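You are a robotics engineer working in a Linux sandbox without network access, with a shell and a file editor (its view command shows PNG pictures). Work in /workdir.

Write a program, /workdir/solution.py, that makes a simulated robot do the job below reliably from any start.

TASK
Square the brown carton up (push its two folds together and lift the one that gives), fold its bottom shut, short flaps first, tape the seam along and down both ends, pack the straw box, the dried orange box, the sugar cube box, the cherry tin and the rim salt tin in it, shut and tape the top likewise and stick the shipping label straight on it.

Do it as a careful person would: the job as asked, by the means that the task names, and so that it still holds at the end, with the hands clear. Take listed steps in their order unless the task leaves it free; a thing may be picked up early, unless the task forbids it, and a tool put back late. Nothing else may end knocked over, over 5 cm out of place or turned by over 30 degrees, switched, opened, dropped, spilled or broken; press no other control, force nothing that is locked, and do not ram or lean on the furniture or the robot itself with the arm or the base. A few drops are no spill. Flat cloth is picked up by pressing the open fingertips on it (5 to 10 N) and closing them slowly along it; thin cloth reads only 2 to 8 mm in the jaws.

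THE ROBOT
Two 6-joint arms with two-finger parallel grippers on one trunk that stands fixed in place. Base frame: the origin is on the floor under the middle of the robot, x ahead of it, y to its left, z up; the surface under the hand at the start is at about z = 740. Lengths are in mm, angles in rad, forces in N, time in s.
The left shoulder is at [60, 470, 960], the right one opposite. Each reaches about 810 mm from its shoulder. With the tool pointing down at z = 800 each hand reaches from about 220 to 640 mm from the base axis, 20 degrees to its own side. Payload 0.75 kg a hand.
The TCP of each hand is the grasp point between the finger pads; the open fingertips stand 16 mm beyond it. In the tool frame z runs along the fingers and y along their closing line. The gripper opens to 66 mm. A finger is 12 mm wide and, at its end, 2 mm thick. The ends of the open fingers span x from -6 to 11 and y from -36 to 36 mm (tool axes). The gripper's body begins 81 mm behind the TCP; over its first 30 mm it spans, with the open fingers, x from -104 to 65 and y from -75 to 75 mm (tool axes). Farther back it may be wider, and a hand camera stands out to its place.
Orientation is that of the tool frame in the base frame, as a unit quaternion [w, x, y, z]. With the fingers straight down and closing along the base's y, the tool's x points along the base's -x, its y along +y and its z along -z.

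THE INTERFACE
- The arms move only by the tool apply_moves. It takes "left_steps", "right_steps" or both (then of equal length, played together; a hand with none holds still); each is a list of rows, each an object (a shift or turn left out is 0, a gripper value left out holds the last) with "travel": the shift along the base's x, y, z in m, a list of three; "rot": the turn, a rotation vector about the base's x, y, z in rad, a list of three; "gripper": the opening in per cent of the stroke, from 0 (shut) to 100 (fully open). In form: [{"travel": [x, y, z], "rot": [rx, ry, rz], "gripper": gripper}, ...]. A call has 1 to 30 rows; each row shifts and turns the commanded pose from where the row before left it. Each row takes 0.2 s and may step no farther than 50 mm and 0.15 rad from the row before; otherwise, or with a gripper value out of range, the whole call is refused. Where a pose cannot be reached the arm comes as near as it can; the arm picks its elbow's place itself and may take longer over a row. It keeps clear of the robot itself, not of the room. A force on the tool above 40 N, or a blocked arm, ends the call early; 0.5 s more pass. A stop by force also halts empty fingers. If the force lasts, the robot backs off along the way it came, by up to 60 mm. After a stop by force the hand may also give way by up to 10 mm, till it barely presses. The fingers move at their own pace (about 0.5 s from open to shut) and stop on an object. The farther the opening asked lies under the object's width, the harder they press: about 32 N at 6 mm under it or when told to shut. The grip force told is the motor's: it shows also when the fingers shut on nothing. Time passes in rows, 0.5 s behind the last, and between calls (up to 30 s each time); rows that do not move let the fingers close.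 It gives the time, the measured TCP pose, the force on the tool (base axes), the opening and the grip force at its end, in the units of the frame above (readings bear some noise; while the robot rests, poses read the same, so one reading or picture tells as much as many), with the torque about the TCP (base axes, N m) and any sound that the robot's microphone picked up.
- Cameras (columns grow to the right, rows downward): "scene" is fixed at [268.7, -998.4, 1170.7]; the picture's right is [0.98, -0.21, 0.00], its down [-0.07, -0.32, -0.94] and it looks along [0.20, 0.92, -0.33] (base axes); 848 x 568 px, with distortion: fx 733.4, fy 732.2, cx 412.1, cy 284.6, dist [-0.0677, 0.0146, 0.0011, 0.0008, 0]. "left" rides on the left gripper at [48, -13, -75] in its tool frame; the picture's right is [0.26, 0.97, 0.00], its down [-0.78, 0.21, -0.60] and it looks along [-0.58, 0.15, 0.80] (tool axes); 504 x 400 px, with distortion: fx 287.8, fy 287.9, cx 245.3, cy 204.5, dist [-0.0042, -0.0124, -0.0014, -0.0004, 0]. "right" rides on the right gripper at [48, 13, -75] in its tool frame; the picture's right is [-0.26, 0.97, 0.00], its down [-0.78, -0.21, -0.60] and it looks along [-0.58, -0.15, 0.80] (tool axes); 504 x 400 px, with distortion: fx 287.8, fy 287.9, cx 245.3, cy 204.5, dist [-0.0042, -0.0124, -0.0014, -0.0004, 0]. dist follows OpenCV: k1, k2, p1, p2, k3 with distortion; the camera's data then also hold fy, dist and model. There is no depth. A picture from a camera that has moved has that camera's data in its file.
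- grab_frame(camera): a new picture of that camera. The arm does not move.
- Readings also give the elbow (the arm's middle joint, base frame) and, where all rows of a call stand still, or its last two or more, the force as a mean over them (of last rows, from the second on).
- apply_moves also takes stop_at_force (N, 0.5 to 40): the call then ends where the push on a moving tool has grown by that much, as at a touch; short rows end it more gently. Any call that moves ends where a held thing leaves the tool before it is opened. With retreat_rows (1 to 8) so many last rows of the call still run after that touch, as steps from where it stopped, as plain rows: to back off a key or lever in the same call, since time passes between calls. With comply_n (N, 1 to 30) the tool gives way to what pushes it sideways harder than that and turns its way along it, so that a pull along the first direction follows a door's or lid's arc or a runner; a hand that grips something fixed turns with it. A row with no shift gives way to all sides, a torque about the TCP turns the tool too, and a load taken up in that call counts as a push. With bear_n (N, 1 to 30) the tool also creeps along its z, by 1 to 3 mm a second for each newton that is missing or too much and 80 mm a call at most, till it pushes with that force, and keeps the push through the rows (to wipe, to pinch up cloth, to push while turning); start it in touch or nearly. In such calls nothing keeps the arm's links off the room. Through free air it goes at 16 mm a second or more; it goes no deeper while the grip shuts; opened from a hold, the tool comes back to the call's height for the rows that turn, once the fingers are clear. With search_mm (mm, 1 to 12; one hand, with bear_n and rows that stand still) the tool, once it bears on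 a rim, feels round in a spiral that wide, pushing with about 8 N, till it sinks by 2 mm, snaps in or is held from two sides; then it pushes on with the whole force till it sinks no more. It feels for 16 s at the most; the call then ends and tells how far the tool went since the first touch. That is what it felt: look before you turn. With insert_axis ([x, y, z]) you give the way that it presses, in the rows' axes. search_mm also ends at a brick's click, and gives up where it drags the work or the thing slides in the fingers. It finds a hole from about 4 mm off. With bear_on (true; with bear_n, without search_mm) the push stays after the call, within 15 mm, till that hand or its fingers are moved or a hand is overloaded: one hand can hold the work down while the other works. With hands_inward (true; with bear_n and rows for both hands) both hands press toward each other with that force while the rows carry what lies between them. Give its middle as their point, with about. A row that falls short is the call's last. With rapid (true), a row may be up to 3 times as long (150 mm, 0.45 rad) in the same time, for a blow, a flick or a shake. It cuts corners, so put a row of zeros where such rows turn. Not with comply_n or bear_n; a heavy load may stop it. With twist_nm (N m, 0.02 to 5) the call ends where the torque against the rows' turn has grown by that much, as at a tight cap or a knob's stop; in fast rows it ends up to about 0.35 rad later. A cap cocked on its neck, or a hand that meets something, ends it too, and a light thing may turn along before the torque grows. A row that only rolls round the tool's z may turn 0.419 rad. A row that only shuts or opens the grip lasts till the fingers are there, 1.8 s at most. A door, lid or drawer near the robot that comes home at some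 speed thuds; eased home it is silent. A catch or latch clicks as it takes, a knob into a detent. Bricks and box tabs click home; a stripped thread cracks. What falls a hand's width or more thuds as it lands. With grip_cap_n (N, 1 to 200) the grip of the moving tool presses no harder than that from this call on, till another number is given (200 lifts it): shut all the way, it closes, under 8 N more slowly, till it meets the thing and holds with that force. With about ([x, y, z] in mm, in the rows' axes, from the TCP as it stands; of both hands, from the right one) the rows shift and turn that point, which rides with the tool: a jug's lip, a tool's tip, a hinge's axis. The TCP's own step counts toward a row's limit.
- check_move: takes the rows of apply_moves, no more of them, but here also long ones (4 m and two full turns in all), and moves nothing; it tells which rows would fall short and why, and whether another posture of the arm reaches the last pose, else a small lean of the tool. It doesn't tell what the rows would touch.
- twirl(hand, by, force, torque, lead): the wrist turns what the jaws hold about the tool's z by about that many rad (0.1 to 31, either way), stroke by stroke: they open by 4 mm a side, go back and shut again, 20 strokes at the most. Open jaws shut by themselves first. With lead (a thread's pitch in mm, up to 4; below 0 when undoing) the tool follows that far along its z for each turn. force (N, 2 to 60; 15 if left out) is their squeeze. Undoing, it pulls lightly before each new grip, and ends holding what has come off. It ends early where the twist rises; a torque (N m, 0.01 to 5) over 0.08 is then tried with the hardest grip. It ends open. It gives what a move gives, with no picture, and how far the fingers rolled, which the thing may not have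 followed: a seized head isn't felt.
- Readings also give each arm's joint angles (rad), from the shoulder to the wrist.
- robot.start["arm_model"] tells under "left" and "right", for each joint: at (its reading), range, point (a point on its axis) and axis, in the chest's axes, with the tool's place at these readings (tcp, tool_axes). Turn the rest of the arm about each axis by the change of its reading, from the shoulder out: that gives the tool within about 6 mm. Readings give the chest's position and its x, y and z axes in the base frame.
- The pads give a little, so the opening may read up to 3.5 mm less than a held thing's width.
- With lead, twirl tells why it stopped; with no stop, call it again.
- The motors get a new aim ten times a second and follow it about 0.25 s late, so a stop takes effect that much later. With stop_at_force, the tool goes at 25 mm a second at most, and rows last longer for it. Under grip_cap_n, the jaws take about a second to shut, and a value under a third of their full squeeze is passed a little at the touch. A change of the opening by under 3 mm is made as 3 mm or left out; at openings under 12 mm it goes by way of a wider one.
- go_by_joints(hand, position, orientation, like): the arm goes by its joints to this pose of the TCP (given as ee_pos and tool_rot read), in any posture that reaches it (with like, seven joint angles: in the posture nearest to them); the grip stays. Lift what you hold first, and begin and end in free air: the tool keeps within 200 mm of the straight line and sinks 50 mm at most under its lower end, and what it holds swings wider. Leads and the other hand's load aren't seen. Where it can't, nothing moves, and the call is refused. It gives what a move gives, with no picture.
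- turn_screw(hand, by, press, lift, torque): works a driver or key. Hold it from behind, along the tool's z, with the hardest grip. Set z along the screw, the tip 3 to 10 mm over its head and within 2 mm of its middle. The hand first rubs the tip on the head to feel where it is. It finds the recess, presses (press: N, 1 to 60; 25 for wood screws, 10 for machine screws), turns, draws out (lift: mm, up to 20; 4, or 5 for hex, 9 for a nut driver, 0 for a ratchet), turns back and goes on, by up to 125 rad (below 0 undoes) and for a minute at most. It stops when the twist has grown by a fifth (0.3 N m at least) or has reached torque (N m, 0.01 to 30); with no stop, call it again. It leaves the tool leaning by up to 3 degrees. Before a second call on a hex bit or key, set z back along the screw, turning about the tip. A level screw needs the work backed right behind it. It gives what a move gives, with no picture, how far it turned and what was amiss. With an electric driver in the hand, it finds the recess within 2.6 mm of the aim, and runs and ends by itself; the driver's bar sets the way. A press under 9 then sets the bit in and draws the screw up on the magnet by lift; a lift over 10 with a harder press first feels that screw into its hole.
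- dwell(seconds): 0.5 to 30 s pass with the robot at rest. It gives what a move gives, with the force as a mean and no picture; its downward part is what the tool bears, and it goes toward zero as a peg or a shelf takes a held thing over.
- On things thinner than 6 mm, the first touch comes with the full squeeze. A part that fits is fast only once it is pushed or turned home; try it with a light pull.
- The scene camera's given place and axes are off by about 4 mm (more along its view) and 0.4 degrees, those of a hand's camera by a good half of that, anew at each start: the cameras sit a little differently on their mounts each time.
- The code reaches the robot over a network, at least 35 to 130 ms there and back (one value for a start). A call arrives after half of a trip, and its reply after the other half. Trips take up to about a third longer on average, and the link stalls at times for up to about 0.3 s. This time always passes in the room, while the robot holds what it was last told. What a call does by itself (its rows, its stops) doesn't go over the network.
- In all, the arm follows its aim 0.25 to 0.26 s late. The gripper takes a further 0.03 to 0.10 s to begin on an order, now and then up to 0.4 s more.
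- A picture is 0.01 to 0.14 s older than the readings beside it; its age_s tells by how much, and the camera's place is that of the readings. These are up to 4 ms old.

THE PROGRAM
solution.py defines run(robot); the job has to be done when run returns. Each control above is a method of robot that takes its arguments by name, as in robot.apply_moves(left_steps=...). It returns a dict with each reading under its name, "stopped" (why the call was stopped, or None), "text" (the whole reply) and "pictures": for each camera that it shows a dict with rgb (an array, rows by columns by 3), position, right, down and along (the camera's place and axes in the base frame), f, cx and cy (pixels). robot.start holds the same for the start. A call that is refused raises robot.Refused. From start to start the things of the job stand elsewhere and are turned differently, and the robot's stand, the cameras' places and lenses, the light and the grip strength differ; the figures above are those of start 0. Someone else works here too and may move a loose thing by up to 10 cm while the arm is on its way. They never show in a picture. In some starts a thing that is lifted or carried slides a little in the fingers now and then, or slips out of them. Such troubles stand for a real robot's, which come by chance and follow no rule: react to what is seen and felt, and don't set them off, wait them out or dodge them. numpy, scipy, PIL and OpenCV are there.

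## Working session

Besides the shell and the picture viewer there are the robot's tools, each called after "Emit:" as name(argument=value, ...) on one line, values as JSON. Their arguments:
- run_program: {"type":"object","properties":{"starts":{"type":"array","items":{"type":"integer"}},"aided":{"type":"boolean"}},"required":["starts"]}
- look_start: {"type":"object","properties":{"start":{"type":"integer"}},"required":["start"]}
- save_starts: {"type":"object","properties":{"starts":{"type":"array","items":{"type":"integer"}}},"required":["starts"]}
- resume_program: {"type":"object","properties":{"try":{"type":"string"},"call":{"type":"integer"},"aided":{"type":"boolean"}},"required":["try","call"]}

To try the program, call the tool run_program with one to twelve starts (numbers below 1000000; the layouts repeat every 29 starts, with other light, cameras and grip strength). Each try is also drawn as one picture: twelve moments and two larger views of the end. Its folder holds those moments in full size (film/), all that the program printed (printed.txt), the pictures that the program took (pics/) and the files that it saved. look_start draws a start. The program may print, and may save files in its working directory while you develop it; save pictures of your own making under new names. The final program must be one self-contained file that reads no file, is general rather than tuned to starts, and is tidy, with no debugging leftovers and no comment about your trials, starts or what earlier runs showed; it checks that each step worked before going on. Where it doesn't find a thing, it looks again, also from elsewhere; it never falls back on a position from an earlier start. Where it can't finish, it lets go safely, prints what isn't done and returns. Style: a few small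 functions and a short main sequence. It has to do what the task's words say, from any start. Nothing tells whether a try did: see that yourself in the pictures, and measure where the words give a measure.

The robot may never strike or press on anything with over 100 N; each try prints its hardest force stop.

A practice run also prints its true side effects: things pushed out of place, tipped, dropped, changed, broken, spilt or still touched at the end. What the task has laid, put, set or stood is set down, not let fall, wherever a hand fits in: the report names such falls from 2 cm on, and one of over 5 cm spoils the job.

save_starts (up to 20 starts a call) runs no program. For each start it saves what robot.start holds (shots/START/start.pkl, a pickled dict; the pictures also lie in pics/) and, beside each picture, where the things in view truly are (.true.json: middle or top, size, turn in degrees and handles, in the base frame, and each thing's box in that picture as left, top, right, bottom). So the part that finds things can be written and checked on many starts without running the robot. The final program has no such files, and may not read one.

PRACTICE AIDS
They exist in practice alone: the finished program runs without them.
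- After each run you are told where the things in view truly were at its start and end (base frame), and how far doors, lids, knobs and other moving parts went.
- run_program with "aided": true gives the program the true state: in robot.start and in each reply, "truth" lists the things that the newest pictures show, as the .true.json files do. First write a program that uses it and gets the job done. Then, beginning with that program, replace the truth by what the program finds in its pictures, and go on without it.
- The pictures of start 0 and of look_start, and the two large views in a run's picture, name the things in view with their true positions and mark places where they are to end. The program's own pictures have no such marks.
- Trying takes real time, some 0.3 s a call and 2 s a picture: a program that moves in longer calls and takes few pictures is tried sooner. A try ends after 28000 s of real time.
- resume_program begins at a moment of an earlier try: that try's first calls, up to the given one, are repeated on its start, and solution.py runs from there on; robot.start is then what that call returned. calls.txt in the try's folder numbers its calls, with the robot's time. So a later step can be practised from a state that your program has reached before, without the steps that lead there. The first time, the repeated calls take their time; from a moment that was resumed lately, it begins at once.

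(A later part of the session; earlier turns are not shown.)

```bash
cd /workdir; ls; wc -l core.py see.py steps.py job.py t15.py fake.py dev.py gun.py
```

```text
__pycache__
cal1.py
cal2.py
cal3.py
cal4.py
cal5.py
cal6.py
cal_006_start0.pkl
cal_006_start3.pkl
cols.py
comp.py
core.py
core_085.py
core_090.py
core_old.py
crop.py
dev.py
ex.py
fake.py
ff.py
fing.py
g1.py
g2.py
gun.py
guns.pkl
job.py
job_085.py
job_090.py
l1.py
l2.py
l3.py
l4.py
l5.py
lay.py
lay2.py
ld.py
ld2.py
lib.py
mont.py
o1.py
p1.py
p2.py
p3.py
p4.py
p5.py
p6.py
pics
pr.sh
runs
s1.py
s2.py
see.py
see_085.py
see_090.py
see_old.py
sheet.py
shots
solution.py
sq2.py
start0
steps.py
steps_085.py
steps_088.py
steps_090.py
steps_old.py
t1.py
t10.py
t11.py
t12.py
t13.py
t14.py
t15.py
t16.py
t2.py
t3.py
t4.py
t5.py
t6.py
t7.py
t8.py
t9.py
v
vis.py
vs.py
   687 core.py
   278 see.py
   586 steps.py
   360 job.py
    43 t15.py
    88 fake.py
    97 dev.py
    39 gun.py
  2178 total
```

```bash
cd /workdir; cat core.py
```

```text
import cv2
import numpy as np
from scipy.ndimage import map_coordinates
from scipy.optimize import least_squares
from scipy.spatial.transform import Rotation

X, Y, Z = np.eye(3)
TABLE = 740.0


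class Failed(Exception):
    """A step that could not be done."""


def persist(tries, step, recover):
    """Do a step; each time that it fails, recover and begin it again."""
    for attempt in range(tries - 1):
        try:
            return step(attempt)
        except Failed as trouble:
            print(f"Trying again, as {trouble}.")
            recover()
    return step(tries - 1)


# ---------------------------------------------------------------- geometry

def vec(*values):
    return np.array(values, float)


def unit(v):
    return np.asarray(v, float) / np.linalg.norm(v)


def rot(vector):
    return cv2.Rodrigues(np.asarray(vector, float))[0]


def turn(axis, degrees):
    return rot(unit(axis) * np.radians(degrees))


def rotvec(matrix):
    return Rotation.from_matrix(matrix).as_rotvec()


def cos(degrees):
    return np.cos(np.radians(degrees))


def sin(degrees):
    return np.sin(np.radians(degrees))


def level(degrees):
    return vec(cos(degrees), sin(degrees), 0)


def bearing(v):
    return np.degrees(np.arctan2(v[1], v[0]))


def pose(position=(0, 0, 0), axes=np.eye(3)):
    m = np.eye(4)
    m[:3, :3], m[:3, 3] = axes, position
    return m


def inverse(m):
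    return pose(-m[:3, :3].T @ m[:3, 3], m[:3, :3].T)


def apply(m, points):
    return np.asarray(points, float) @ m[:3, :3].T + m[:3, 3]


def shifted(m, by):
    return pose(m[:3, 3] + by, m[:3, :3])


def axes_from(z, x=None, y=None):
    """Axes with the given z and with x (or y) as near as may be to the one given."""
    z = unit(z)
    y = unit(np.cross(z, x)) if x is not None else unit(y - z * (z @ y))
    return np.column_stack([np.cross(y, z), y, z])


def between(a, b, t):
    return pose(a[:3, 3] + (b[:3, 3] - a[:3, 3]) * t, rot(rotvec(b[:3, :3] @ a[:3, :3].T) * t) @ a[:3, :3])


def gap(a, b):
    """Distance (mm) and angle (rad) between two poses."""
    return np.linalg.norm(a[:3, 3] - b[:3, 3]), np.linalg.norm(rotvec(b[:3, :3] @ a[:3, :3].T))


# ---------------------------------------------------------------- the arms

UPPER_ARM, FOREARM, HAND, CRANK = 305.94, 300.0, 199.7, 0.1974
LOW = vec(-3.054, -1.815, 0.035, -3.054, -1.833, -3.054)
HIGH = vec(3.054, 1.222, 3.107, 3.054, 2.199, 3.054)
SOFTNESS = vec(0.33, 0.33, 0.25, 0.7, 0.4, 3.0)     # of the joints, in degrees per N m
STROKE = 66.0


class Arm:
    """Kinematics of one arm, the errors of its readings and what it was last told."""

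    def __init__(self, name, side):
        self.name, self.side = name, side
        self.shoulder = vec(60, 470 * side, 960)
        self.camera = pose((48, -13 * side, -75), axes_from((-0.577, 0.154 * side, 0.802), x=(0.257 * side, 0.966, 0)))
        self.offset = np.zeros(6)       # true joint angles less the read ones
        self.mount = np.zeros(6)        # the camera's true place on the hand less the given one
        self.tip = np.zeros(3)          # the fingers' true place on the hand less the given one
        self.bias = np.zeros(6)         # learned part of how far the joints trail everywhere
        self.trim = np.zeros(6)         # and in the present posture
        self.slack = np.zeros(6)        # which way each joint last moved, -1 to 1
        self.load = np.zeros(3)         # the force that the tool is to exert
        self.adrift = False             # whether its command is known only roughly
        self.read = self.q = self.aim = None

    def chain(self, q):
        """Tool pose, and a point on and the direction of each joint's axis."""
        base = rot(-self.side * q[0] * Z)
        elbow = self.shoulder + base @ rot(Y * (q[1] + CRANK)) @ Z * UPPER_ARM
        fore = base @ rot(Y * (q[1] + q[2]))
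        wrist = elbow + fore[:, 2] * FOREARM
        rolled = fore @ rot(-self.side * q[3] * Z)
        tool = rolled @ rot(Y * q[4]) @ rot(-self.side * q[5] * Z)
        points = np.array([self.shoulder, self.shoulder, elbow, wrist, wrist, wrist])
        axes = np.array([-self.side * Z, base[:, 1], base[:, 1],
                         -self.side * fore[:, 2], rolled[:, 1], -self.side * tool[:, 2]])
        return pose(wrist + tool[:, 2] * HAND, tool), points, axes

    def nominal(self, q):
        return self.chain(q)[0]

    def forward(self, q):
        return self.nominal(q) @ pose(self.tip)

    def solutions(self, tool, margin=0.08):
        """The elbow-up joint angles that give this tool pose, within the joints' ranges."""
        w = apply(tool, -self.tip - Z * HAND) - self.shoulder
        d = np.linalg.norm(w)
        if not 120 < d < UPPER_ARM + FOREARM - 3:
            return []
        heading, slope = np.arctan2(w[1], w[0]), np.arctan2(np.hypot(w[0], w[1]), w[2])
        upper = slope - np.arccos((UPPER_ARM ** 2 + d * d - FOREARM ** 2) / (2 * UPPER_ARM * d)) - CRANK
        fore = slope + np.arccos((FOREARM ** 2 + d * d - UPPER_ARM ** 2) / (2 * FOREARM * d))
        m = (rot(heading * Z) @ rot(fore * Y)).T @ tool[:3, :3]
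        found = []
        for s in (1, -1):
            q = vec(-self.side * heading, upper, fore - upper, -self.side * np.arctan2(s * m[1, 2], s * m[0, 2]),
                    s * np.arccos(np.clip(m[2, 2], -1, 1)), -self.side * np.arctan2(s * m[2, 1], -s * m[2, 0]))
            if (q - self.offset > LOW + margin).all() and (q - self.offset < HIGH - margin).all():
                found.append(q)
        return found

    def solve(self, tool, near):
        found = self.solutions(tool)
        if not found:
            raise Failed(f"the {self.name} arm cannot reach {np.round(tool[:3, 3])}")
        return min(found, key=lambda q: np.abs(q - near).sum())

    def weight_torques(self, q):
        """Torque (N m) of the arm's own weight about the shoulder and the elbow."""
        tool, (shoulder, _, elbow, wrist, _, _), axes = self.chain(q)
        ahead = np.cross(axes[1], Z) * 9.81e-3
        hand, fore = wrist + tool[:3, 2] * 75, (elbow + wrist) / 2
        return (ahead @ (0.56 * (elbow - shoulder) + 0.75 * (fore - shoulder) + hand - shoulder),
                ahead @ (0.75 * (fore - elbow) + hand - elbow))

    def true_joints(self, read):
        return read + self.offset + vec(0, np.radians(0.025) * (self.weight_torques(read)[0] - 6), 0, 0, 0, 0)

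    def aim_for(self, q, slack):
        """The pose to command so that, after sag, friction and load, the joints truly stand at q."""
        shoulder, elbow = self.weight_torques(q)
        tool, points, axes = self.chain(q)
        wrist = axes @ np.cross(Z, tool[:3, 2])
        sag = vec(0, -0.18 * shoulder, -0.08 * elbow, -0.55 * wrist[3], -0.35 * wrist[4], 0)
        friction = vec(0.2, 0.44 + 0.08 * abs(shoulder), 0.45, 0.17, 0.21, 0.24)
        strain = SOFTNESS * (np.cross(axes, tool[:3, 3] - points) @ self.load) / 1000
        lead = np.radians(sag + friction * slack + strain) + self.bias + self.trim
        return self.nominal(2 * q - self.true_joints(q) + lead)

    @property
    def goal(self):
        """Where the tool is meant to be."""
        return self.forward(self.q)

    @property
    def tool(self):
        """Where the tool truly is."""
        return self.forward(self.true_joints(self.read))


class Rig:
    """Both arms and the cameras, in true coordinates."""

    def __init__(self, robot):
        self.robot = robot
        self.left, self.right = self.arms = Arm("left", 1), Arm("right", -1)
        self.tones, self.heard = {}, ""
        self.take(robot.start)
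        for arm in self.arms:
            self.jump(arm, parked(arm))

    def take(self, reply):
        if "left_ee_pos" in reply:
            self.reply = reply
            for arm in self.arms:
                arm.read = np.delete(reply[arm.name + "_joint angles"], 2).astype(float)
        return reply

    def call(self, control, **arguments):
        reply = getattr(self.robot, control)(**arguments)
        self.heard += "".join(line for line in reply["text"].splitlines() if line.startswith("heard"))
        return self.take(reply)

    def drive(self, arms, control, **arguments):
        """A call that moves these arms, and has to run to its end."""
        try:
            reply = self.call(control, **arguments)
            trouble = reply["stopped"] or "out of reach" in reply["text"] and "out of reach"
        except self.robot.Refused as refusal:
            trouble = refusal
        if trouble:
            for arm in arms:
                self.resync(arm)
            raise Failed(f"a move was cut short ({trouble})")

    def jump(self, arm, q):
        """Go far by the robot's own planner, which also makes its command known."""
        arm.q, arm.slack, arm.trim = q, np.sign(q - arm.read), np.zeros(6)
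        arm.aim, arm.adrift = arm.aim_for(q, arm.slack), False
        self.drive([arm], "go_by_joints", hand=arm.name, position=arm.aim[:3, 3].tolist(), like=np.insert(q, 2, 0).tolist(),
                   orientation=np.roll(Rotation.from_matrix(arm.aim[:3, :3]).as_quat(), 1).tolist())

    def resync(self, arm):
        arm.q, arm.slack, arm.trim, arm.load = arm.true_joints(arm.read), np.zeros(6), np.zeros(6), np.zeros(3)
        arm.aim, arm.adrift = arm.aim_for(arm.q, arm.slack), True

    def width(self, arm):
        return self.reply[arm.name + "_grip_width"]

    def force(self, arm):
        return np.array(self.reply[arm.name + "_force"], float)

    def look(self, arm=None):
        """A new picture from a hand's camera, or from the scene's."""
        name = arm.name if arm else "scene"
        view = View(self.call("grab_frame", camera=name)["pictures"][name], arm)
        self.tones.setdefault(name, view.balance(self.tones.get(name)))
        return view

    def play(self, tracks, grips=None, loads=None, **options):
        """Run through lists of joint angles, one row each, easing into the loads."""
        count = max(len(track) for track in tracks.values())
        for first in range(0, count, 30):
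            steps = {}
            for arm, track in tracks.items():
                rows = steps[arm.name + "_steps"] = []
                for i in range(first, min(first + 30, count)):
                    q = track[min(i, len(track) - 1)]
                    arm.slack = np.clip(arm.slack + (q - arm.q) / 0.004, -1, 1)
                    arm.trim = arm.trim * np.exp(-np.abs(q - arm.q) / 0.1)
                    if loads and arm in loads:
                        arm.load = arm.load + (loads[arm] - arm.load) / (count - i)
                    aim = arm.aim_for(q, arm.slack)
                    distance, angle = gap(arm.aim, aim)
                    aim = between(arm.aim, aim, min(1, 49.5 / max(distance, 1), 0.149 / max(angle, 0.01)))
                    rows.append({"travel": ((aim[:3, 3] - arm.aim[:3, 3]) / 1000).tolist(),
                                 "rot": rotvec(aim[:3, :3] @ arm.aim[:3, :3].T).tolist()})
                    if grips and arm in grips:
                        rows[-1]["gripper"] = float(np.clip(100 * grips[arm] / STROKE, 0, 100))
                    arm.q, arm.aim = q, aim
            self.drive(tracks, "apply_moves", **steps, **options)

    def move(self, ways, speed=120, grips=None, **options):
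        """Move the tools in straight lines through their lists of poses, in step with each other."""
        tracks = {arm: [arm.q] for arm in ways}
        for poses in zip(*ways.values()):
            starts = [arm.forward(tracks[arm][-1]) for arm in ways]
            longest = max(max(d, 330 * a) for d, a in map(gap, starts, poses))
            count = max(1, int(np.ceil(longest / (0.2 * speed))))
            for arm, start, end in zip(ways, starts, poses):
                for i in range(count):
                    tracks[arm].append(arm.solve(between(start, end, (i + 1) / count), tracks[arm][-1]))
        self.play({arm: track[1:] for arm, track in tracks.items()}, grips, **options)

    def go(self, arm, *poses, grip=None, **options):
        self.move({arm: poses}, grips=None if grip is None else {arm: grip}, **options)

    def swing(self, targets, grips=None, speed=190):
        """Move to the given joint angles through joint space."""
        tracks = {}
        for arm, q in targets.items():
            if arm.adrift or q[4] * arm.q[4] < 0.03:
                self.jump(arm, q)
            fine = [arm.forward(arm.q + (q - arm.q) * t) for t in np.linspace(0, 1, 13)]
            longest = 12 * max(max(d, 330 * a) for d, a in map(gap, fine, fine[1:]))
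            count = int(max(longest, 200 * np.abs(q - arm.q).max()) / (0.2 * speed)) + 1
            tracks[arm] = [arm.q + (q - arm.q) * (i + 1) / count for i in range(count)]
        self.play(tracks, grips)

    def grip(self, arm, width, **options):
        self.play({arm: [arm.q]}, {arm: width}, **options)

    def bear(self, loads, rows=4):
        """Where the tools stand, come to exert these forces."""
        self.play({arm: [arm.q] * rows for arm in loads}, loads=loads)

    def settle(self, *arms, within=1.2):
        """In free air, take out what the joints still trail."""
        for _ in range(3):
            late = [arm for arm in arms if gap(arm.tool, arm.goal)[0] > within]
            if not late:
                return
            for arm in late:
                error = arm.q - arm.true_joints(arm.read)
                off = np.abs(error) > 0.0015
                arm.bias = arm.bias + 0.1 * error
                arm.trim = arm.trim + off * np.where(error * arm.slack > 0, 0.8, 0.4) * error
                arm.slack = np.where(off, np.sign(error), arm.slack)
            self.play({arm: [arm.q] for arm in late})


# ---------------------------------------------------------------- pictures

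CARD_WARMTH = 0.35      # log(red / blue) of the carton, above the table's


class View:
    """A picture, with the true place of the camera that took it."""

    def __init__(self, picture, arm=None):
        self.rgb, self.arm = picture["rgb"], arm
        self.matrix = np.array([[picture["f"], 0, picture["cx"]], [0, picture["fy"], picture["cy"]], [0, 0, 1]])
        self.dist = np.array(picture["dist"], float)
        self.pose = pose(picture["position"], axes_from(picture["along"], x=picture["right"]))
        if arm:
            self.read = arm.read
            self.on_hand = inverse(arm.nominal(arm.read)) @ self.pose
            self.place()
        smooth = cv2.GaussianBlur(self.rgb.astype(np.float32), (0, 0), 0.7) + 4
        red, green, blue = np.log(smooth).transpose(2, 0, 1)
        self.warm, self.green, self.bright = red - blue, green - (red + blue) / 2, smooth.max(2)

    def place(self):
        """Work out a hand camera's true pose from what is known of its arm's errors."""
        arm = self.arm
        self.mounted = pose(self.on_hand[:3, 3] + arm.mount[:3], rot(arm.mount[3:]) @ self.on_hand[:3, :3])
        self.tool = arm.forward(arm.true_joints(self.read))
< truncated lines 357-385 >
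...hare, 0.25, 0.65) * ramp(astray / np.maximum(share, 0.5), 0.5, 0.3) * ramp(self.bright, 18, 30)
        return inside, (1 - inside) * ramp(self.bright, 45, 60)

    def project(self, points, camera=None):
        camera = self.pose if camera is None else camera
        c = (np.asarray(points, float) - camera[:3, 3]) @ camera[:3, :3]
        depth = np.maximum(c[..., 2], 5)
        x, y = c[..., 0] / depth, c[..., 1] / depth
        k1, k2, p1, p2, k3 = self.dist
        r2 = np.minimum(x * x + y * y, 1.6)
        scale = 1 + r2 * (k1 + r2 * (k2 + r2 * k3))
        u = x * scale + 2 * p1 * x * y + p2 * (r2 + 2 * x * x)
        v = y * scale + p1 * (r2 + 2 * y * y) + 2 * p2 * x * y
        return np.stack([u, v], -1) * self.matrix[[0, 1], [0, 1]] + self.matrix[:2, 2]

    def sample(self, image, points, outside=0):
        uv = self.project(points)
        return map_coordinates(image, [uv[..., 1], uv[..., 0]], order=1, cval=outside)

    def on_level(self, pixels, z):
        flat = cv2.undistortPoints(np.asarray(pixels, float).reshape(-1, 1, 2), self.matrix, self.dist).reshape(-1, 2)
        rays = np.c_[flat, np.ones(len(flat))] @ self.pose[:3, :3].T
        return self.pose[:3, 3] + rays * ((z - self.pose[2, 3]) / rays[:, 2:])


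# ---------------------------------------------------------------- fitting shapes to pictures

CUBE = np.array([[i, j, k] for i in (-0.5, 0.5) for j in (-0.5, 0.5) for k in (-0.5, 0.5)])


def block(centre, size, axes=np.eye(3)):
    return np.asarray(centre, float) + (CUBE * size) @ axes.T


def drum(centre, diameter, height):
    ring = np.linspace(0, 360, 32, endpoint=False)
    return centre + np.array([(cos(a) * diameter / 2, sin(a) * diameter / 2, z * height) for a in ring for z in (-0.5, 0.5)])


def ramp(image, low, high):
    return np.clip((image - low) / (high - low), 0, 1)


def hulls(view, parts, camera=None):
    """The picture of convex parts: their corners' pixels, the order round each, and the mask of all."""
    pixels = view.project(parts, camera)
    rings = [cv2.convexHull(p.astype(np.float32), returnPoints=False)[:, 0] for p in pixels]
    mask = np.zeros(view.bright.shape, np.uint8)
    for p, ring in zip(pixels, rings):
        cv2.fillConvexPoly(mask, np.round(p[ring] * 8).astype(np.int32), 1, shift=3)
    return pixels, rings, cv2.morphologyEx(mask, cv2.MORPH_CLOSE, np.ones((5, 5), np.uint8))


def spots(parts, marks):
    """Points on edges, each given as part, corner, next corner and share of the way."""
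    part, first, second = marks[:, :3].astype(int).T
    return parts[part, first] * (1 - marks[:, 3:]) + parts[part, second] * marks[:, 3:]


def outline(view, parts, camera=None, spacing=6):
    """Marks along the parts' common outline, with their pixels and outward normals."""
    pixels, rings, mask = hulls(view, parts, camera)
    marks, normals = [(0, 0, 0, 0)], [(0, 0)]
    for part, (p, ring) in enumerate(zip(pixels, rings)):
        for i, j in zip(ring, np.roll(ring, -1)):
            edge = p[j] - p[i]
            length = np.linalg.norm(edge)
            if 0.5 * spacing < length < 2000:
                normal = vec(edge[1], -edge[0]) / length
                count = max(1, int(length / spacing))
                marks += [(part, i, j, (k + 0.5) / count) for k in range(count)]
                normals += [normal * np.sign(normal @ (p[i] - p.mean(0)))] * count
    marks, normals = np.array(marks, float)[1:], np.array(normals, float)[1:]
    at = view.project(spots(parts, marks), camera)
    beyond = at + 2 * normals
    keep = map_coordinates(mask, [beyond[:, 1], beyond[:, 0]], order=0, cval=1) == 0
    return marks[keep], at[keep], normals[keep]


def find_steps(inside, outside, at, normals, reach):
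    """Along each normal, the pixel where 'inside' gives way to 'outside', and whether there is one."""
    along = np.arange(-reach - 3, reach + 3.1, 0.5)
    line = at[:, None] + normals[:, None] * along[None, :, None]
    ins, outs = (map_coordinates(image, [line[..., 1], line[..., 0]], order=1) for image in (inside, outside))
    ins, outs = (np.lib.stride_tricks.sliding_window_view(a, 13, axis=1) for a in (ins, outs))
    score = ins[..., :5].mean(2) * outs[..., 8:].mean(2)
    best = np.argmax(score * (1 - 0.2 * np.abs(along[6:-6]) / reach), 1)
    rows = np.arange(len(at))
    share = ins[rows, best] / (ins[rows, best] + outs[rows, best] + 1e-3)
    return score[rows, best] > 0.5, at + normals * (along[best + 6] + (share.sum(1) - 6.5) / 2)[:, None]


def fit(pictures, build, start, sigma, reaches, spacing=6):
    """Adjust the numbers of a shape, build(numbers), until its outline lies on the pictures' edges.

    Each picture is a view, its images of inside and outside, and which of the parts they show.
    Returns the numbers and the share of the outline's visible marks that found their edge."""
    numbers = np.array(start, float)
    for reach in reaches:
        parts, matches, seen = build(numbers), [], 0
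        for view, (inside, outside), which in pictures:
            marks, at, normals = outline(view, parts[which], spacing=spacing)
            if len(marks):
                found, edge = find_steps(inside, outside, at, normals, reach)
                matches.append((view, which, marks[found], edge[found], normals[found]))
                seen += (map_coordinates(inside + outside, [at[:, 1], at[:, 0]], order=0) > 0.5).sum()

        def misses(x):
            shape = build(x)
            return np.concatenate([((view.project(spots(shape[which], marks)) - edge) * normals).sum(1)
                                   for view, which, marks, edge, normals in matches] + [(x - start) / sigma])

        numbers = least_squares(misses, numbers, loss="soft_l1", f_scale=max(0.5, reach / 8),
                                x_scale=sigma, max_nfev=8).x
    return numbers, (np.abs(misses(numbers)[:-len(numbers)]) < 1.5).sum() / max(seen, 25)


def agreement(view, inside, outside, parts):
    """The share of the parts' visible outline that lies on an edge of the picture; 1 if next to none is visible."""
    _, at, normals = outline(view, parts)
    found, edge = find_steps(inside, outside, at, normals, 3)
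    seen = (map_coordinates(inside + outside, [at[:, 1], at[:, 0]], order=0) > 0.5).sum()
    return (found & (np.linalg.norm(edge - at, axis=1) < 2)).sum() / seen if seen > 30 else 1


def layers(views, colours, which=slice(None)):
    return [(view, colours(view), which) for view in views]


def search(views, parts, colours, headings, allowed=None):
    """The score, and the x, y and heading, at which these parts cover the most of their colour with the least round them."""
    xs, ys, height = np.arange(80, 880, 4.0), np.arange(-740, 720, 4.0), parts[..., 2].mean()
    grid = np.stack([*np.meshgrid(xs, ys, indexing="ij"), np.full((len(xs), len(ys)), TABLE + height)], -1)
    inside, outside = np.sum([[view.sample(image, grid) for image in colours(view)] for view in views], 0)
    evidence = (inside / np.maximum(inside + outside, 1)).astype(np.float32)
    half, best = int(np.abs(parts[..., :2]).max() / 2.8) + 7, (-1, None)
    for heading in headings:
        mask = np.zeros((2 * half + 1,) * 2, np.uint8)
        for corners in parts @ turn(Z, heading).T:
            cv2.fillConvexPoly(mask, cv2.convexHull(np.round(corners[:, 1::-1] / 4 + half).astype(np.int32)), 1)
        rim = cv2.dilate(mask, cv2.getStructuringElement(cv2.MORPH_ELLIPSE, (13, 13))) - mask
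        score = cv2.filter2D(evidence, -1, mask / mask.sum() - rim / rim.sum(), borderType=cv2.BORDER_CONSTANT)
        if allowed:
            score[~allowed(grid[..., :2])] = -1
        i, j = np.unravel_index(score.argmax(), score.shape)
        if score[i, j] > best[0]:
            best = score[i, j], vec(xs[i], ys[j], heading)
    return best


# ---------------------------------------------------------------- the carton's shape

LENGTH, WIDTH, BOARD, FLAP = 240.0, 170.0, 3.6, 86.0
HINGE_HEIGHTS = 51.0, 47.0      # of the long and the short flaps, from the walls' middle


def carton_parts(square, bottom=(0, 0, 0, 0), top=(0, 0, 0, 0)):
    """Walls and flaps round the carton's middle: x along it, y across it, z to its top.

    square is the angle at the folds; the flaps' angles go front, right, back, left, and 90 is shut."""
    across = vec(-cos(square), sin(square), 0) * WIDTH / 2
    corners = [X * LENGTH / 2 - across, -X * LENGTH / 2 - across, -X * LENGTH / 2 + across, X * LENGTH / 2 + across]
    parts = []
    for i in range(4):
        first, second = corners[i], corners[(i + 1) % 4]
        span, along, height = np.linalg.norm(second - first), unit(second - first), HINGE_HEIGHTS[i % 2]
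        inward = vec(along[1], -along[0], 0)
        middle = (first + second - inward * BOARD) / 2
        parts.append(block(middle, (span, BOARD, 2 * height), np.column_stack([along, inward, Z])))
        for end, angle in ((-Z, bottom[i]), (Z, top[i])):
            out, face = end * cos(angle) + inward * sin(angle), inward * cos(angle) - end * sin(angle)
            parts.append(block(middle + end * height + out * FLAP / 2, (span - 4, BOARD, FLAP),
                               np.column_stack([along, face, out])))
    return np.array(parts)


def on_table(x, y, heading, z=0):
    return pose((x, y, TABLE + z), turn(Z, heading))


LYING = np.column_stack([Y, Z, X])      # the carton on its front wall, its top away from the robot
FLAT = apply(pose(Z * (BOARD + WIDTH / 2 * sin(2)), LYING), carton_parts(2))
FINGERTIPS = np.array([[(x, side * (STROKE / 2 + y), z)
                        for z, xs, ys in ((16, (-1.2, 8.6), (0, 1.5)), (-6, (-7, 12.9), (1, 11.7)))
                        for x in xs for y in ys] for side in (1, -1)])


# ---------------------------------------------------------------- finding the flat carton, and calibrating on it

def fit_fingers(arm, views):
    """Find the camera's place on the hand from where the open fingertips show."""
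    for reach in (18, 8, 4, 3):
        matches = []
        for view in views:
            view.place()
            marks, at, normals = outline(view, FINGERTIPS, view.mounted, spacing=4)
            light = ramp(view.bright / np.percentile(view.bright[:150], 70), 0.35, 0.8)
            found, edge = find_steps(1 - light, light, at, normals, reach)
            found &= spots(FINGERTIPS, marks)[:, 2] > -4
            matches.append((view, spots(FINGERTIPS, marks[found]), edge[found], normals[found]))

        def misses(x):
            return np.concatenate([((view.project(points, shifted(view.mounted, x - arm.mount[:3])) - edge) * normals)
                                   .sum(1) for view, points, edge, normals in matches] + [x / 2.5])

        arm.mount[:3] = least_squares(misses, arm.mount[:3], loss="soft_l1", f_scale=0.5).x


def fit_arms(arms, views, place):
    """Find the errors of the arms' readings, and the flat carton's place, from pictures of it."""
    spread = np.r_[np.radians([1, 0.7, 0.7, 2, 2, 2, 0.25, 0.25, 0.25]), 1.5, 1.5, 1.5]
    sigma, start = np.r_[100, 100, 20, spread, spread], np.r_[place, np.zeros(24)]
    numbers, images = start, [view.cardboard() for view in views]

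    def adopt(x):
        for arm, errors in zip(arms, x[3:].reshape(2, -1)):
            arm.offset, arm.mount[3:], arm.tip = np.split(errors, (6, 9))
        for view in views:
            view.place()
        return apply(on_table(*x[:3]), FLAT)

    for reach in (36, 24, 12, 6, 3, 3):
        parts, matches = adopt(numbers), []
        for view, (inside, outside) in zip(views, images):
            marks, at, normals = outline(view, parts, spacing=9)
            found, edge = find_steps(inside, outside, at, normals, reach)
            matches.append((view, marks[found], edge[found], normals[found]))

        def misses(x):
            shape = adopt(x)
            return np.concatenate([((view.project(spots(shape, marks)) - edge) * normals).sum(1)
                                   for view, marks, edge, normals in matches] + [2 * (x - start) / sigma])

        numbers = least_squares(misses, numbers, loss="soft_l1", f_scale=max(0.5, reach / 8),
                                x_scale=sigma, max_nfev=5).x
    parts = adopt(numbers)
    return numbers[:3], sorted(agreement(view, *image, parts) for view, image in zip(views, images))[2]


DOWN = turn(Y, 180)


def viewpoint(arm, eye, target, down):
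    """The tool pose that puts the camera at eye, with target above the picture's middle."""
    axes = axes_from(np.subtract(target, eye), y=np.asarray(down, float)) @ turn(X, -10)
    return pose(eye, axes) @ inverse(arm.camera)


def parked(arm):
    return arm.solve(pose((290, 440 * arm.side, 1100), turn(Z, -20 * arm.side) @ DOWN), vec(0, 0, 1.5, 0, 1.5, 0))


def park(rig, *arms):
    rig.swing({arm: parked(arm) for arm in arms}, {arm: STROKE for arm in arms})


def varied_postures(arm, target, count):
    """Joint angles that show the target to the arm's camera and differ as much as may be."""
    chance, found = np.random.default_rng(0), []
    for _ in range(1500):
        eye = chance.uniform((220, -60, 1040), (480, 430, 1260)) * (1, arm.side, 1)
        tool = viewpoint(arm, eye, target, turn(Z, chance.uniform(-180, 180)) @ X)
        if tool[2, 3] > 980 and tool[0, 3] < 500 and tool[2, 2] < -0.3:
            found += [q for q in arm.solutions(tool, 0.35) if q[4] > 0.35 and abs(q[3]) < 1.5 and abs(q[5]) < 2]
    found, chosen = np.array(found), [parked(arm)]
    for _ in range(count):
        apart = np.linalg.norm((found[:, None] - np.array(chosen)) * (3, 3, 2, 1, 1, 0.7), axis=2).min(1)
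        chosen.append(found[apart.argmax()])
    return sorted(chosen[1:], key=lambda q: q[5])


def overview(rig, arm, across):
    tool = viewpoint(arm, (330, 170 * arm.side + across, 1230), (440, across, TABLE), X)
    rig.swing({arm: min(arm.solutions(tool), key=lambda q: -q[4], default=arm.q)})
    view = rig.look(arm)
    park(rig, arm)
    return view


def survey(rig):
    """Find the flat carton and calibrate both arms on it. Returns its pose, and the pictures."""
    views = []
    for across in (0, 150, -150):
        views += [overview(rig, arm, across) for arm in rig.arms]
        score, place = search(views, FLAT, View.cardboard, range(-45, 46, 3))
        if score > 0.5:
            break
    else:
        raise Failed("the flat carton was not found")
    for arm in rig.arms:
        for q in varied_postures(arm, vec(*place[:2], TABLE), 8):
            rig.swing({arm: q})
            views.append(rig.look(arm))
        park(rig, arm)
        fit_fingers(arm, [view for view in views if view.arm is arm])
    views.append(overview(rig, rig.left, across))
    place, agreed = fit_arms(rig.arms, views, place)
    for arm in rig.arms:
        arm.q = arm.true_joints(arm.q)
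    print('survey agreement', round(agreed, 2))
    if agreed < 0.55:
        raise Failed("the pictures of the flat carton do not agree")
    return on_table(*place), views
```

```bash
cd /workdir; sed -n 355,388p core.py; cat see.py
```

```text
        self.mounted = pose(self.on_hand[:3, 3] + arm.mount[:3], rot(arm.mount[3:]) @ self.on_hand[:3, :3])
        self.tool = arm.forward(arm.true_joints(self.read))
        self.pose = self.tool @ self.mounted

    def balance(self, tone=None):
        """Make the colours relative to the table's; without a guess at its tone, find it beside the carton's."""
        grid = np.stack(np.meshgrid(np.arange(280, 660, 5.0), np.arange(-480, 520, 5.0), [TABLE]), -1).reshape(-1, 3)
        warm, green, bright = (self.sample(image, grid) for image in (self.warm, self.green, self.bright))
        lit = (bright > 60) & (np.abs(green) < 0.13)
        if tone is None:
            levels = np.arange(-0.2, 1.0, 0.01)
            table, card = ((np.abs(warm[lit, None] - levels - d) < 0.05).sum(0) for d in (0, CARD_WARMTH))
            tone = vec(levels[np.argmax(table * (card + 0.1 * lit.sum()))], 0.02)
        table = lit & (np.abs(warm - tone[0]) < 0.09)
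        if table.sum() > 150:
            tone = vec(np.median(warm[table]), np.median(green[table]))
        self.warm, self.green = self.warm - tone[0], self.green - tone[1]
        return tone

    def cardboard(self):
        """How much each pixel looks like the carton, and how much like the table."""
        plain = ramp(np.abs(self.green - 0.01), 0.17, 0.1)
        warm = ramp(self.warm, 0.02, CARD_WARMTH - 0.02)
        return (warm * plain * ramp(self.warm, 0.72, 0.58) * ramp(self.bright, 28, 42),
                (1 - warm) * ramp(self.bright, 45, 60))

    def tinted(self, warm, green):
        """How much each pixel has this colour, and how much another one."""
        share = (self.warm * warm + self.green * green) / (warm ** 2 + green ** 2)
        astray = np.abs(self.warm * green - self.green * warm) / (warm ** 2 + green ** 2)
        inside = ramp(share, 0.25, 0.65) * ramp(astray / np.maximum(share, 0.5), 0.5, 0.3) * ramp(self.bright, 18, 30)
        return inside, (1 - inside) * ramp(self.bright, 45, 60)

    def project(self, points, camera=None):
from core import *
from operator import itemgetter, methodcaller


# ---------------------------------------------------------------- the things on the table

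class Thing:
    """Something that lies on the table: how it looks, the room that it takes and where it was last seen."""

    def __init__(self, name, parts, colours, headings, span, bulk=None, least=0.3):
        self.name, self.colours, self.span, self.bulk, self.least = name, colours, span, bulk, least
        self.shapes = [(np.array(parts), headings)]
        self.parts, self.headings = self.shapes[0]
        self.pose, self.floor = None, 0

    @property
    def size(self):
        return np.ptp(self.parts, axis=(0, 1))

    def solids(self):
        return [(self.pose @ pose(centre), size) for centre, size in self.bulk or [(Z * self.size[2] / 2, self.size)]]

    @property
    def tumbled(self):
        return self.parts is not self.shapes[0][0]

    def rim(self, at):
        return apply(at, lattice(self.size * (-0.5, -0.5, 0.3), self.size * (0.5, 0.5, 0.3), 15))

    def allowed(self, grid):
        """Where it may be: near its last place, or else within its span of y and short of the leaflet."""
        if self.pose is not None:
            return np.linalg.norm(grid - self.pose[:2, 3], axis=-1) < 140
        return (self.span[0] < grid[..., 1]) & (grid[..., 1] < self.span[1]) & (grid[..., 0] < self.span[2])

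    def find(self, views, tumbled=False):
        """True if the pictures show it. Glare may hide its colour but for its edges, so its last place is tried too."""
        last = vec(0, 0, 0) if self.pose is None else vec(*self.pose[:2, 3], bearing(self.pose[:3, 0]))
        best = self.least, None, None
        self.dbg = 0, last, 0
        for i, (parts, headings) in enumerate(self.shapes if tumbled else self.shapes[:1]):
            score, guess = search(views, parts, self.colours, headings, self.allowed)
            for start in [guess] * int(score > self.least - 0.05) + [last] * (self.pose is not None):
                place, matched = fit(layers(views, self.colours), lambda x: apply(on_table(*x, self.floor), parts),
                                     start, vec(30, 30, 30), (12, 6, 3, 3), 4)
                if matched - 0.2 * (i > 0) > best[0]:
                    best = matched - 0.2 * (i > 0), place, (parts, headings); self.dbg = score, place, matched
        _, place, shape = best
        if shape:
            self.parts, self.headings = shape
            self.pose = on_table(*place[:2], last[2] + (place[2] - last[2] + 90) % 180 - 90, self.floor)
        return shape is not None


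class Item(Thing):
    """A box or a tin. Its slot tells where it goes, along and across the carton, and how the hand has to lean there."""

    def __init__(self, name, size, tint, slot):
        (length, width, height), headings = size, range(-90, 90, 10)
        if length == width:
            shapes = [(drum(0 * Z, width, height), [0]), (drum(0 * Z, width, height)[:, [0, 2, 1]], headings)]
        else:
            shapes = [(block(0 * Z, sides), headings) for sides in (size, (length, height, width), (width, height, length))]
        super().__init__(name, [], methodcaller("tinted", *tint), None, (-160, 720, 800))
        self.shapes = [(np.array([corners + Z * corners[:, 2].max()]), headings) for corners, headings in shapes]
        (self.parts, self.headings), self.slot = self.shapes[0], slot

    @property
    def round(self):
        return len(self.headings) == 1


def all_items():
    return [Item("straw box", (140, 36, 26), (-0.62, 0.2), (-40, -40, 15)),
            Item("dried orange box", (85, 52, 34), (1.14, 0.03), (-68, 40, 28)),
            Item("sugar cube box", (70, 46, 30), (-0.36, -0.4), (18, 40, 0)),
            Item("cherry tin", (52, 52, 40), (0.91, -0.54), (87, 48, -26)),
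            Item("rim salt tin", (54, 54, 28), (0, 0.46), (66, -42, -14))]


def red(view):
    inside = ramp(-view.green, 0.08, 0.22) * ramp(view.bright, 22, 35)
    return inside, (1 - inside) * ramp(view.bright, 45, 60)


GUN_PARTS = np.array([np.tile(block((-88, -17, 0), (129, 19.5, 35.5)), (8, 1)), drum(vec(36.5, 9.5, 0), 108, 48)])


def tape_gun():
    bulk = [((-88, -17, 24), (130, 20, 48)), ((36, 9, 29), (100, 100, 58)), ((115, -35, 29), (80, 56, 58))]
    handle, hub = GUN_PARTS[0] + Z * 29, drum(vec(36.5, 9.5, 55), 74, 3)
    return Thing("tape gun", [handle, hub], red, range(-50, 51, 5), (-560, -150, 700), bulk, 0.55)


def paper(view):
    white = ramp(view.warm, 0.0, -0.1) * ramp(np.abs(view.green), 0.2, 0.1) * ramp(view.bright, 70, 110)
    return white, 1 - white


LABEL = vec(114, 76, 0.2)


def shipping_label():
    return Thing("shipping label", [block(Z * 75, LABEL)], paper, range(-60, 61, 5), (-700, -250, 670), [((12, 0, 38), (138, 100, 76))])


def aim_camera(arm, target, offsets):
    """Joint angles that show the target from the first of these offsets that the arm reaches."""
    for offset in offsets:
        for down in (X, turn(Z, -45 * arm.side) @ X, turn(Z, 45 * arm.side) @ X):
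            tool = viewpoint(arm, target + offset, target, down)
            if ease(arm, [tool]) > 0.15:
                return arm.solve(tool, parked(arm))
    raise Failed(f"the {arm.name} camera cannot be aimed at {np.round(target)}")


def look_at(rig, arm, x, y):
    """A picture of this place on the table, from over the carton's height."""
    target = vec(x, y, TABLE)
    back = (arm.shoulder + X * 150 - target) * (1, 1, 0)
    rig.swing({arm: aim_camera(arm, target, [back * share + Z * 380 for share in np.arange(0.1, 1, 0.1)])}, {arm: STROKE})
    return rig.look(arm)


def seek(rig, thing, tumbled=False):
    """Look straight at the thing, from where it was last seen or else from where it shows on its side of the table."""
    arm, last = rig.left if thing.span[1] > 0 else rig.right, thing.pose
    for spot in None, (450, 330), (580, 150), (600, 450), (350, 520), (330, 200), (560, -50), (350, -50):
        if spot:
            thing.pose, thing.floor, tumbled = None, 0, True
            thing.find([look_at(rig, arm, spot[0], spot[1] * arm.side)], True)
        views = []
        for by in [] if thing.pose is None else [(0, 0), (-45, 30), (-45, -30)]:
            views.append(look_at(rig, arm, *thing.pose[:2, 3] + by))
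            expected = thing.pose
            if thing.find(views[-2:], tumbled) and gap(expected, thing.pose)[0] < 40:
                return
    thing.pose = last
    raise Failed(f"the {thing.name} was not found")


def gun_in_hand(rig):
    """The pose of the hand on the gun, from the red handle and the amber roll as its camera sees them."""
    view = rig.look(rig.right)
    red, amber = ramp(-view.green, 0.12, 0.3), ramp(view.warm + view.green, 0.55, 0.9)

    def grip(x):
        return pose(x[:3], turn(Z, x[3]) @ turn(Y, -x[4]) @ turn(X, 180))

    x, matched = fit([(view, (red, 1 - red), slice(1)), (view, (amber, 1 - amber), slice(1, 2))],
                     lambda x: apply(view.tool @ inverse(grip(x)), GUN_PARTS),
                     vec(-51, -17, -3, 0, 46), vec(8, 1, 4, 1, 10), (30, 15, 8, 4, 4))
    rig.dbg = x, matched
    if matched < 0.2 or not 25 < x[4] < 62:
        raise Failed("the tape gun does not sit well in the hand")
    return grip(x)


def label_at(rig, expected, pivot, droop):
    """The label's pose, from the left camera, if it were not bent down at the pivot by about this angle."""
    def placed(x):
        return expected @ pose(pivot + (*x[:2], 0), turn(Z, x[2]))

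    for offset in (20, 130, 270), (60, 190, 220):
        rig.swing({rig.left: aim_camera(rig.left, expected[:3, 3], [offset + vec(-0.6, 1, 0) * more for more in (0, 40, 80)])},
                  {rig.left: STROKE})
        x, matched = fit(layers([rig.look(rig.left)], paper),
                         lambda x: apply(placed(x) @ pose(axes=turn(Y, x[3])), [block(-pivot, LABEL)]),
                         vec(0, 0, 0, droop), vec(5, 5, 6, 1 + droop / 6), (30, 15, 7, 3, 3), 4)
        rig.dbg = x, matched; print('label', x, matched)
        if matched > 0.35:
            return placed(x) @ pose(-pivot)
    raise Failed("the shipping label is not where it should be")


OPEN, SHORT_SHUT, SHUT = (0, 0, 0, 0), (0, 78, 0, 78), (90, 90, 90, 90)


def locate(rig, guess, uppers=(OPEN,), arms=None, squares=(90,)):
    """Look at the carton. Returns its pose, the angle at its folds and the likeliest angles of the flaps at its z end."""
    lying, arms, views = guess[2, 1] > 0.5, arms or rig.arms, []
    lower = [90 * (guess[2, 3] < TABLE + 70 and not lying)] * 4

    def placed(x):
        height = TABLE + BOARD + WIDTH / 2 * sin(x[3]) if lying else guess[2, 3]
        return pose((*guess[:2, 3] + x[:2], height), turn(Z, x[2]) @ guess[:3, :3])

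    def fitted(*start):
        return fit(layers(views, View.cardboard), lambda x: apply(placed(x), carton_parts(x[3], lower, x[4:])),
                   vec(*start), vec(30, 30, 10, 10, 4, 4, 4, 4), (30, 15, 7, 3, 3), 9)

    for back, aside, lookers in (60, 230, arms), (130, 120, arms[-1:]), (-20, 290, arms):
        offsets = [vec(-back - more, aside + more, 330) for more in (0, 50, 100)]
        rig.swing({arm: aim_camera(arm, guess[:3, 3], offsets * vec(1, arm.side, 1)) for arm in lookers},
                  {arm: STROKE for arm in lookers})
        views += [rig.look(arm) for arm in lookers]
        if len(views) > 1:
            x, matched = fitted(0, 0, 0, squares[0], *uppers[0])
            if matched < 0.62:
                x, matched = max((fitted(dx, dy, 0, square, *uppers[0]) for square in squares
                                  for dx in (-60, 0, 60) for dy in (-60, 0, 60)), key=itemgetter(1))
            others = [fitted(*x[:4], *upper) for upper in uppers[1:]]
            print('  locate', round(matched, 2), [round(o[1], 2) for o in others])
            x, matched = max([(x, matched)] + [other for other in others if other[1] > matched + 0.04], key=itemgetter(1))
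            rig.dbg = x, matched
            if matched > 0.5:
                return placed(x), x[3], x[4:]
    raise Failed("the carton was not found where it should be")


def shows_inside(rig, carton, item):
    """True if the item's colour shows inside the open carton, from over its slot or from over either half."""
    for along in item.slot[0], -60, 60:
        target = apply(carton, (along, 0, 0))
        back = unit((rig.left.shoulder - target) * (1, 1, 0))
        rig.swing({rig.left: aim_camera(rig.left, target, [back * by + Z * 330 for by in range(40, 200, 30)])}, {rig.left: STROKE})
        view = rig.look(rig.left)
        share = (view.sample(item.colours(view)[0], apply(carton, lattice((-115, -80, -20), (115, 80, -20), 3))) > 0.7).mean()
        print('  inside', item.name, round(share, 3))
        if share > 0.015:
            return True
    return False


# ---------------------------------------------------------------- reach and room

def stretch(arm, tool):
    return np.linalg.norm(apply(tool, -Z * HAND) - arm.shoulder)


def ease(arm, poses):
    """How far (rad, or dm of reach) the arm stays from its limits on the way through these poses."""
    margin, last = 1, None
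    for tool in poses:
        found = [q for q in arm.solutions(tool, 0) if q[4] > 0]
        if not found or last is not None and np.abs(found[0] - last).max() > 2:
            return -1
        last = found[0]
        margin = min(margin, (605 - stretch(arm, tool)) / 100, last[4] - 0.1,
                     *(last - arm.offset - LOW), *(HIGH - last + arm.offset))
    return margin


def easiest(arm, ways, enough=0.3):
    """The first of these lists of poses that the arm follows with ease, or else the easiest."""
    return max(ways, key=lambda poses: min(enough, ease(arm, poses)))


def higher(arm, tool, height):
    """So much higher, and nearer to the shoulder where the arm would not reach."""
    out = apply(tool, -Z * HAND) + Z * height - arm.shoulder
    excess = np.linalg.norm(out[:2]) - np.sqrt(max(592 ** 2 - out[2] ** 2, 0))
    return shifted(tool, Z * height - unit(out * (1, 1, 0)) * max(excess, 0))


def lattice(low, high, spacing=25):
    axes = [np.linspace(a, b, int(np.ceil((b - a) / spacing)) + 1) for a, b in zip(low, high)]
    return np.stack(np.meshgrid(*axes), -1).reshape(-1, 3)


HAND_BODY = np.vstack([lattice((-22, -75, -105), (22, 75, -78), 30), lattice((45, -30, -97), (65, 30, -75), 30),
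                       lattice((-104, -22, -135), (-60, 22, -97), 44), lattice((-30, -30, -225), (30, 30, -105), 60)])
FINGER = np.array([(x, y, z) for z, xs, thick in ((16, (-1.2, 8.6), 2), (5, (-4, 11), 7), (-6, (-7, 13), 12),
                                                  (-28, (-17, 20), 17), (-50, (-27, 27), 20)) for x in xs for y in (0, thick)])


def hand_at(tool, opening):
    finger = FINGER + Y * opening / 2
    return apply(tool, np.vstack([HAND_BODY, finger, finger * (1, -1, 1)]))


def clearance(points, solids):
    """The least distance from the points to the boxes, each a pose and a size; below 0 inside one."""
    least = 1000
    for centre, size in solids:
        beyond = np.abs(apply(inverse(centre), points)) - np.divide(size, 2)
        least = min(least, (np.linalg.norm(np.maximum(beyond, 0), axis=-1) + np.minimum(beyond.max(-1), 0)).min())
    return least
```

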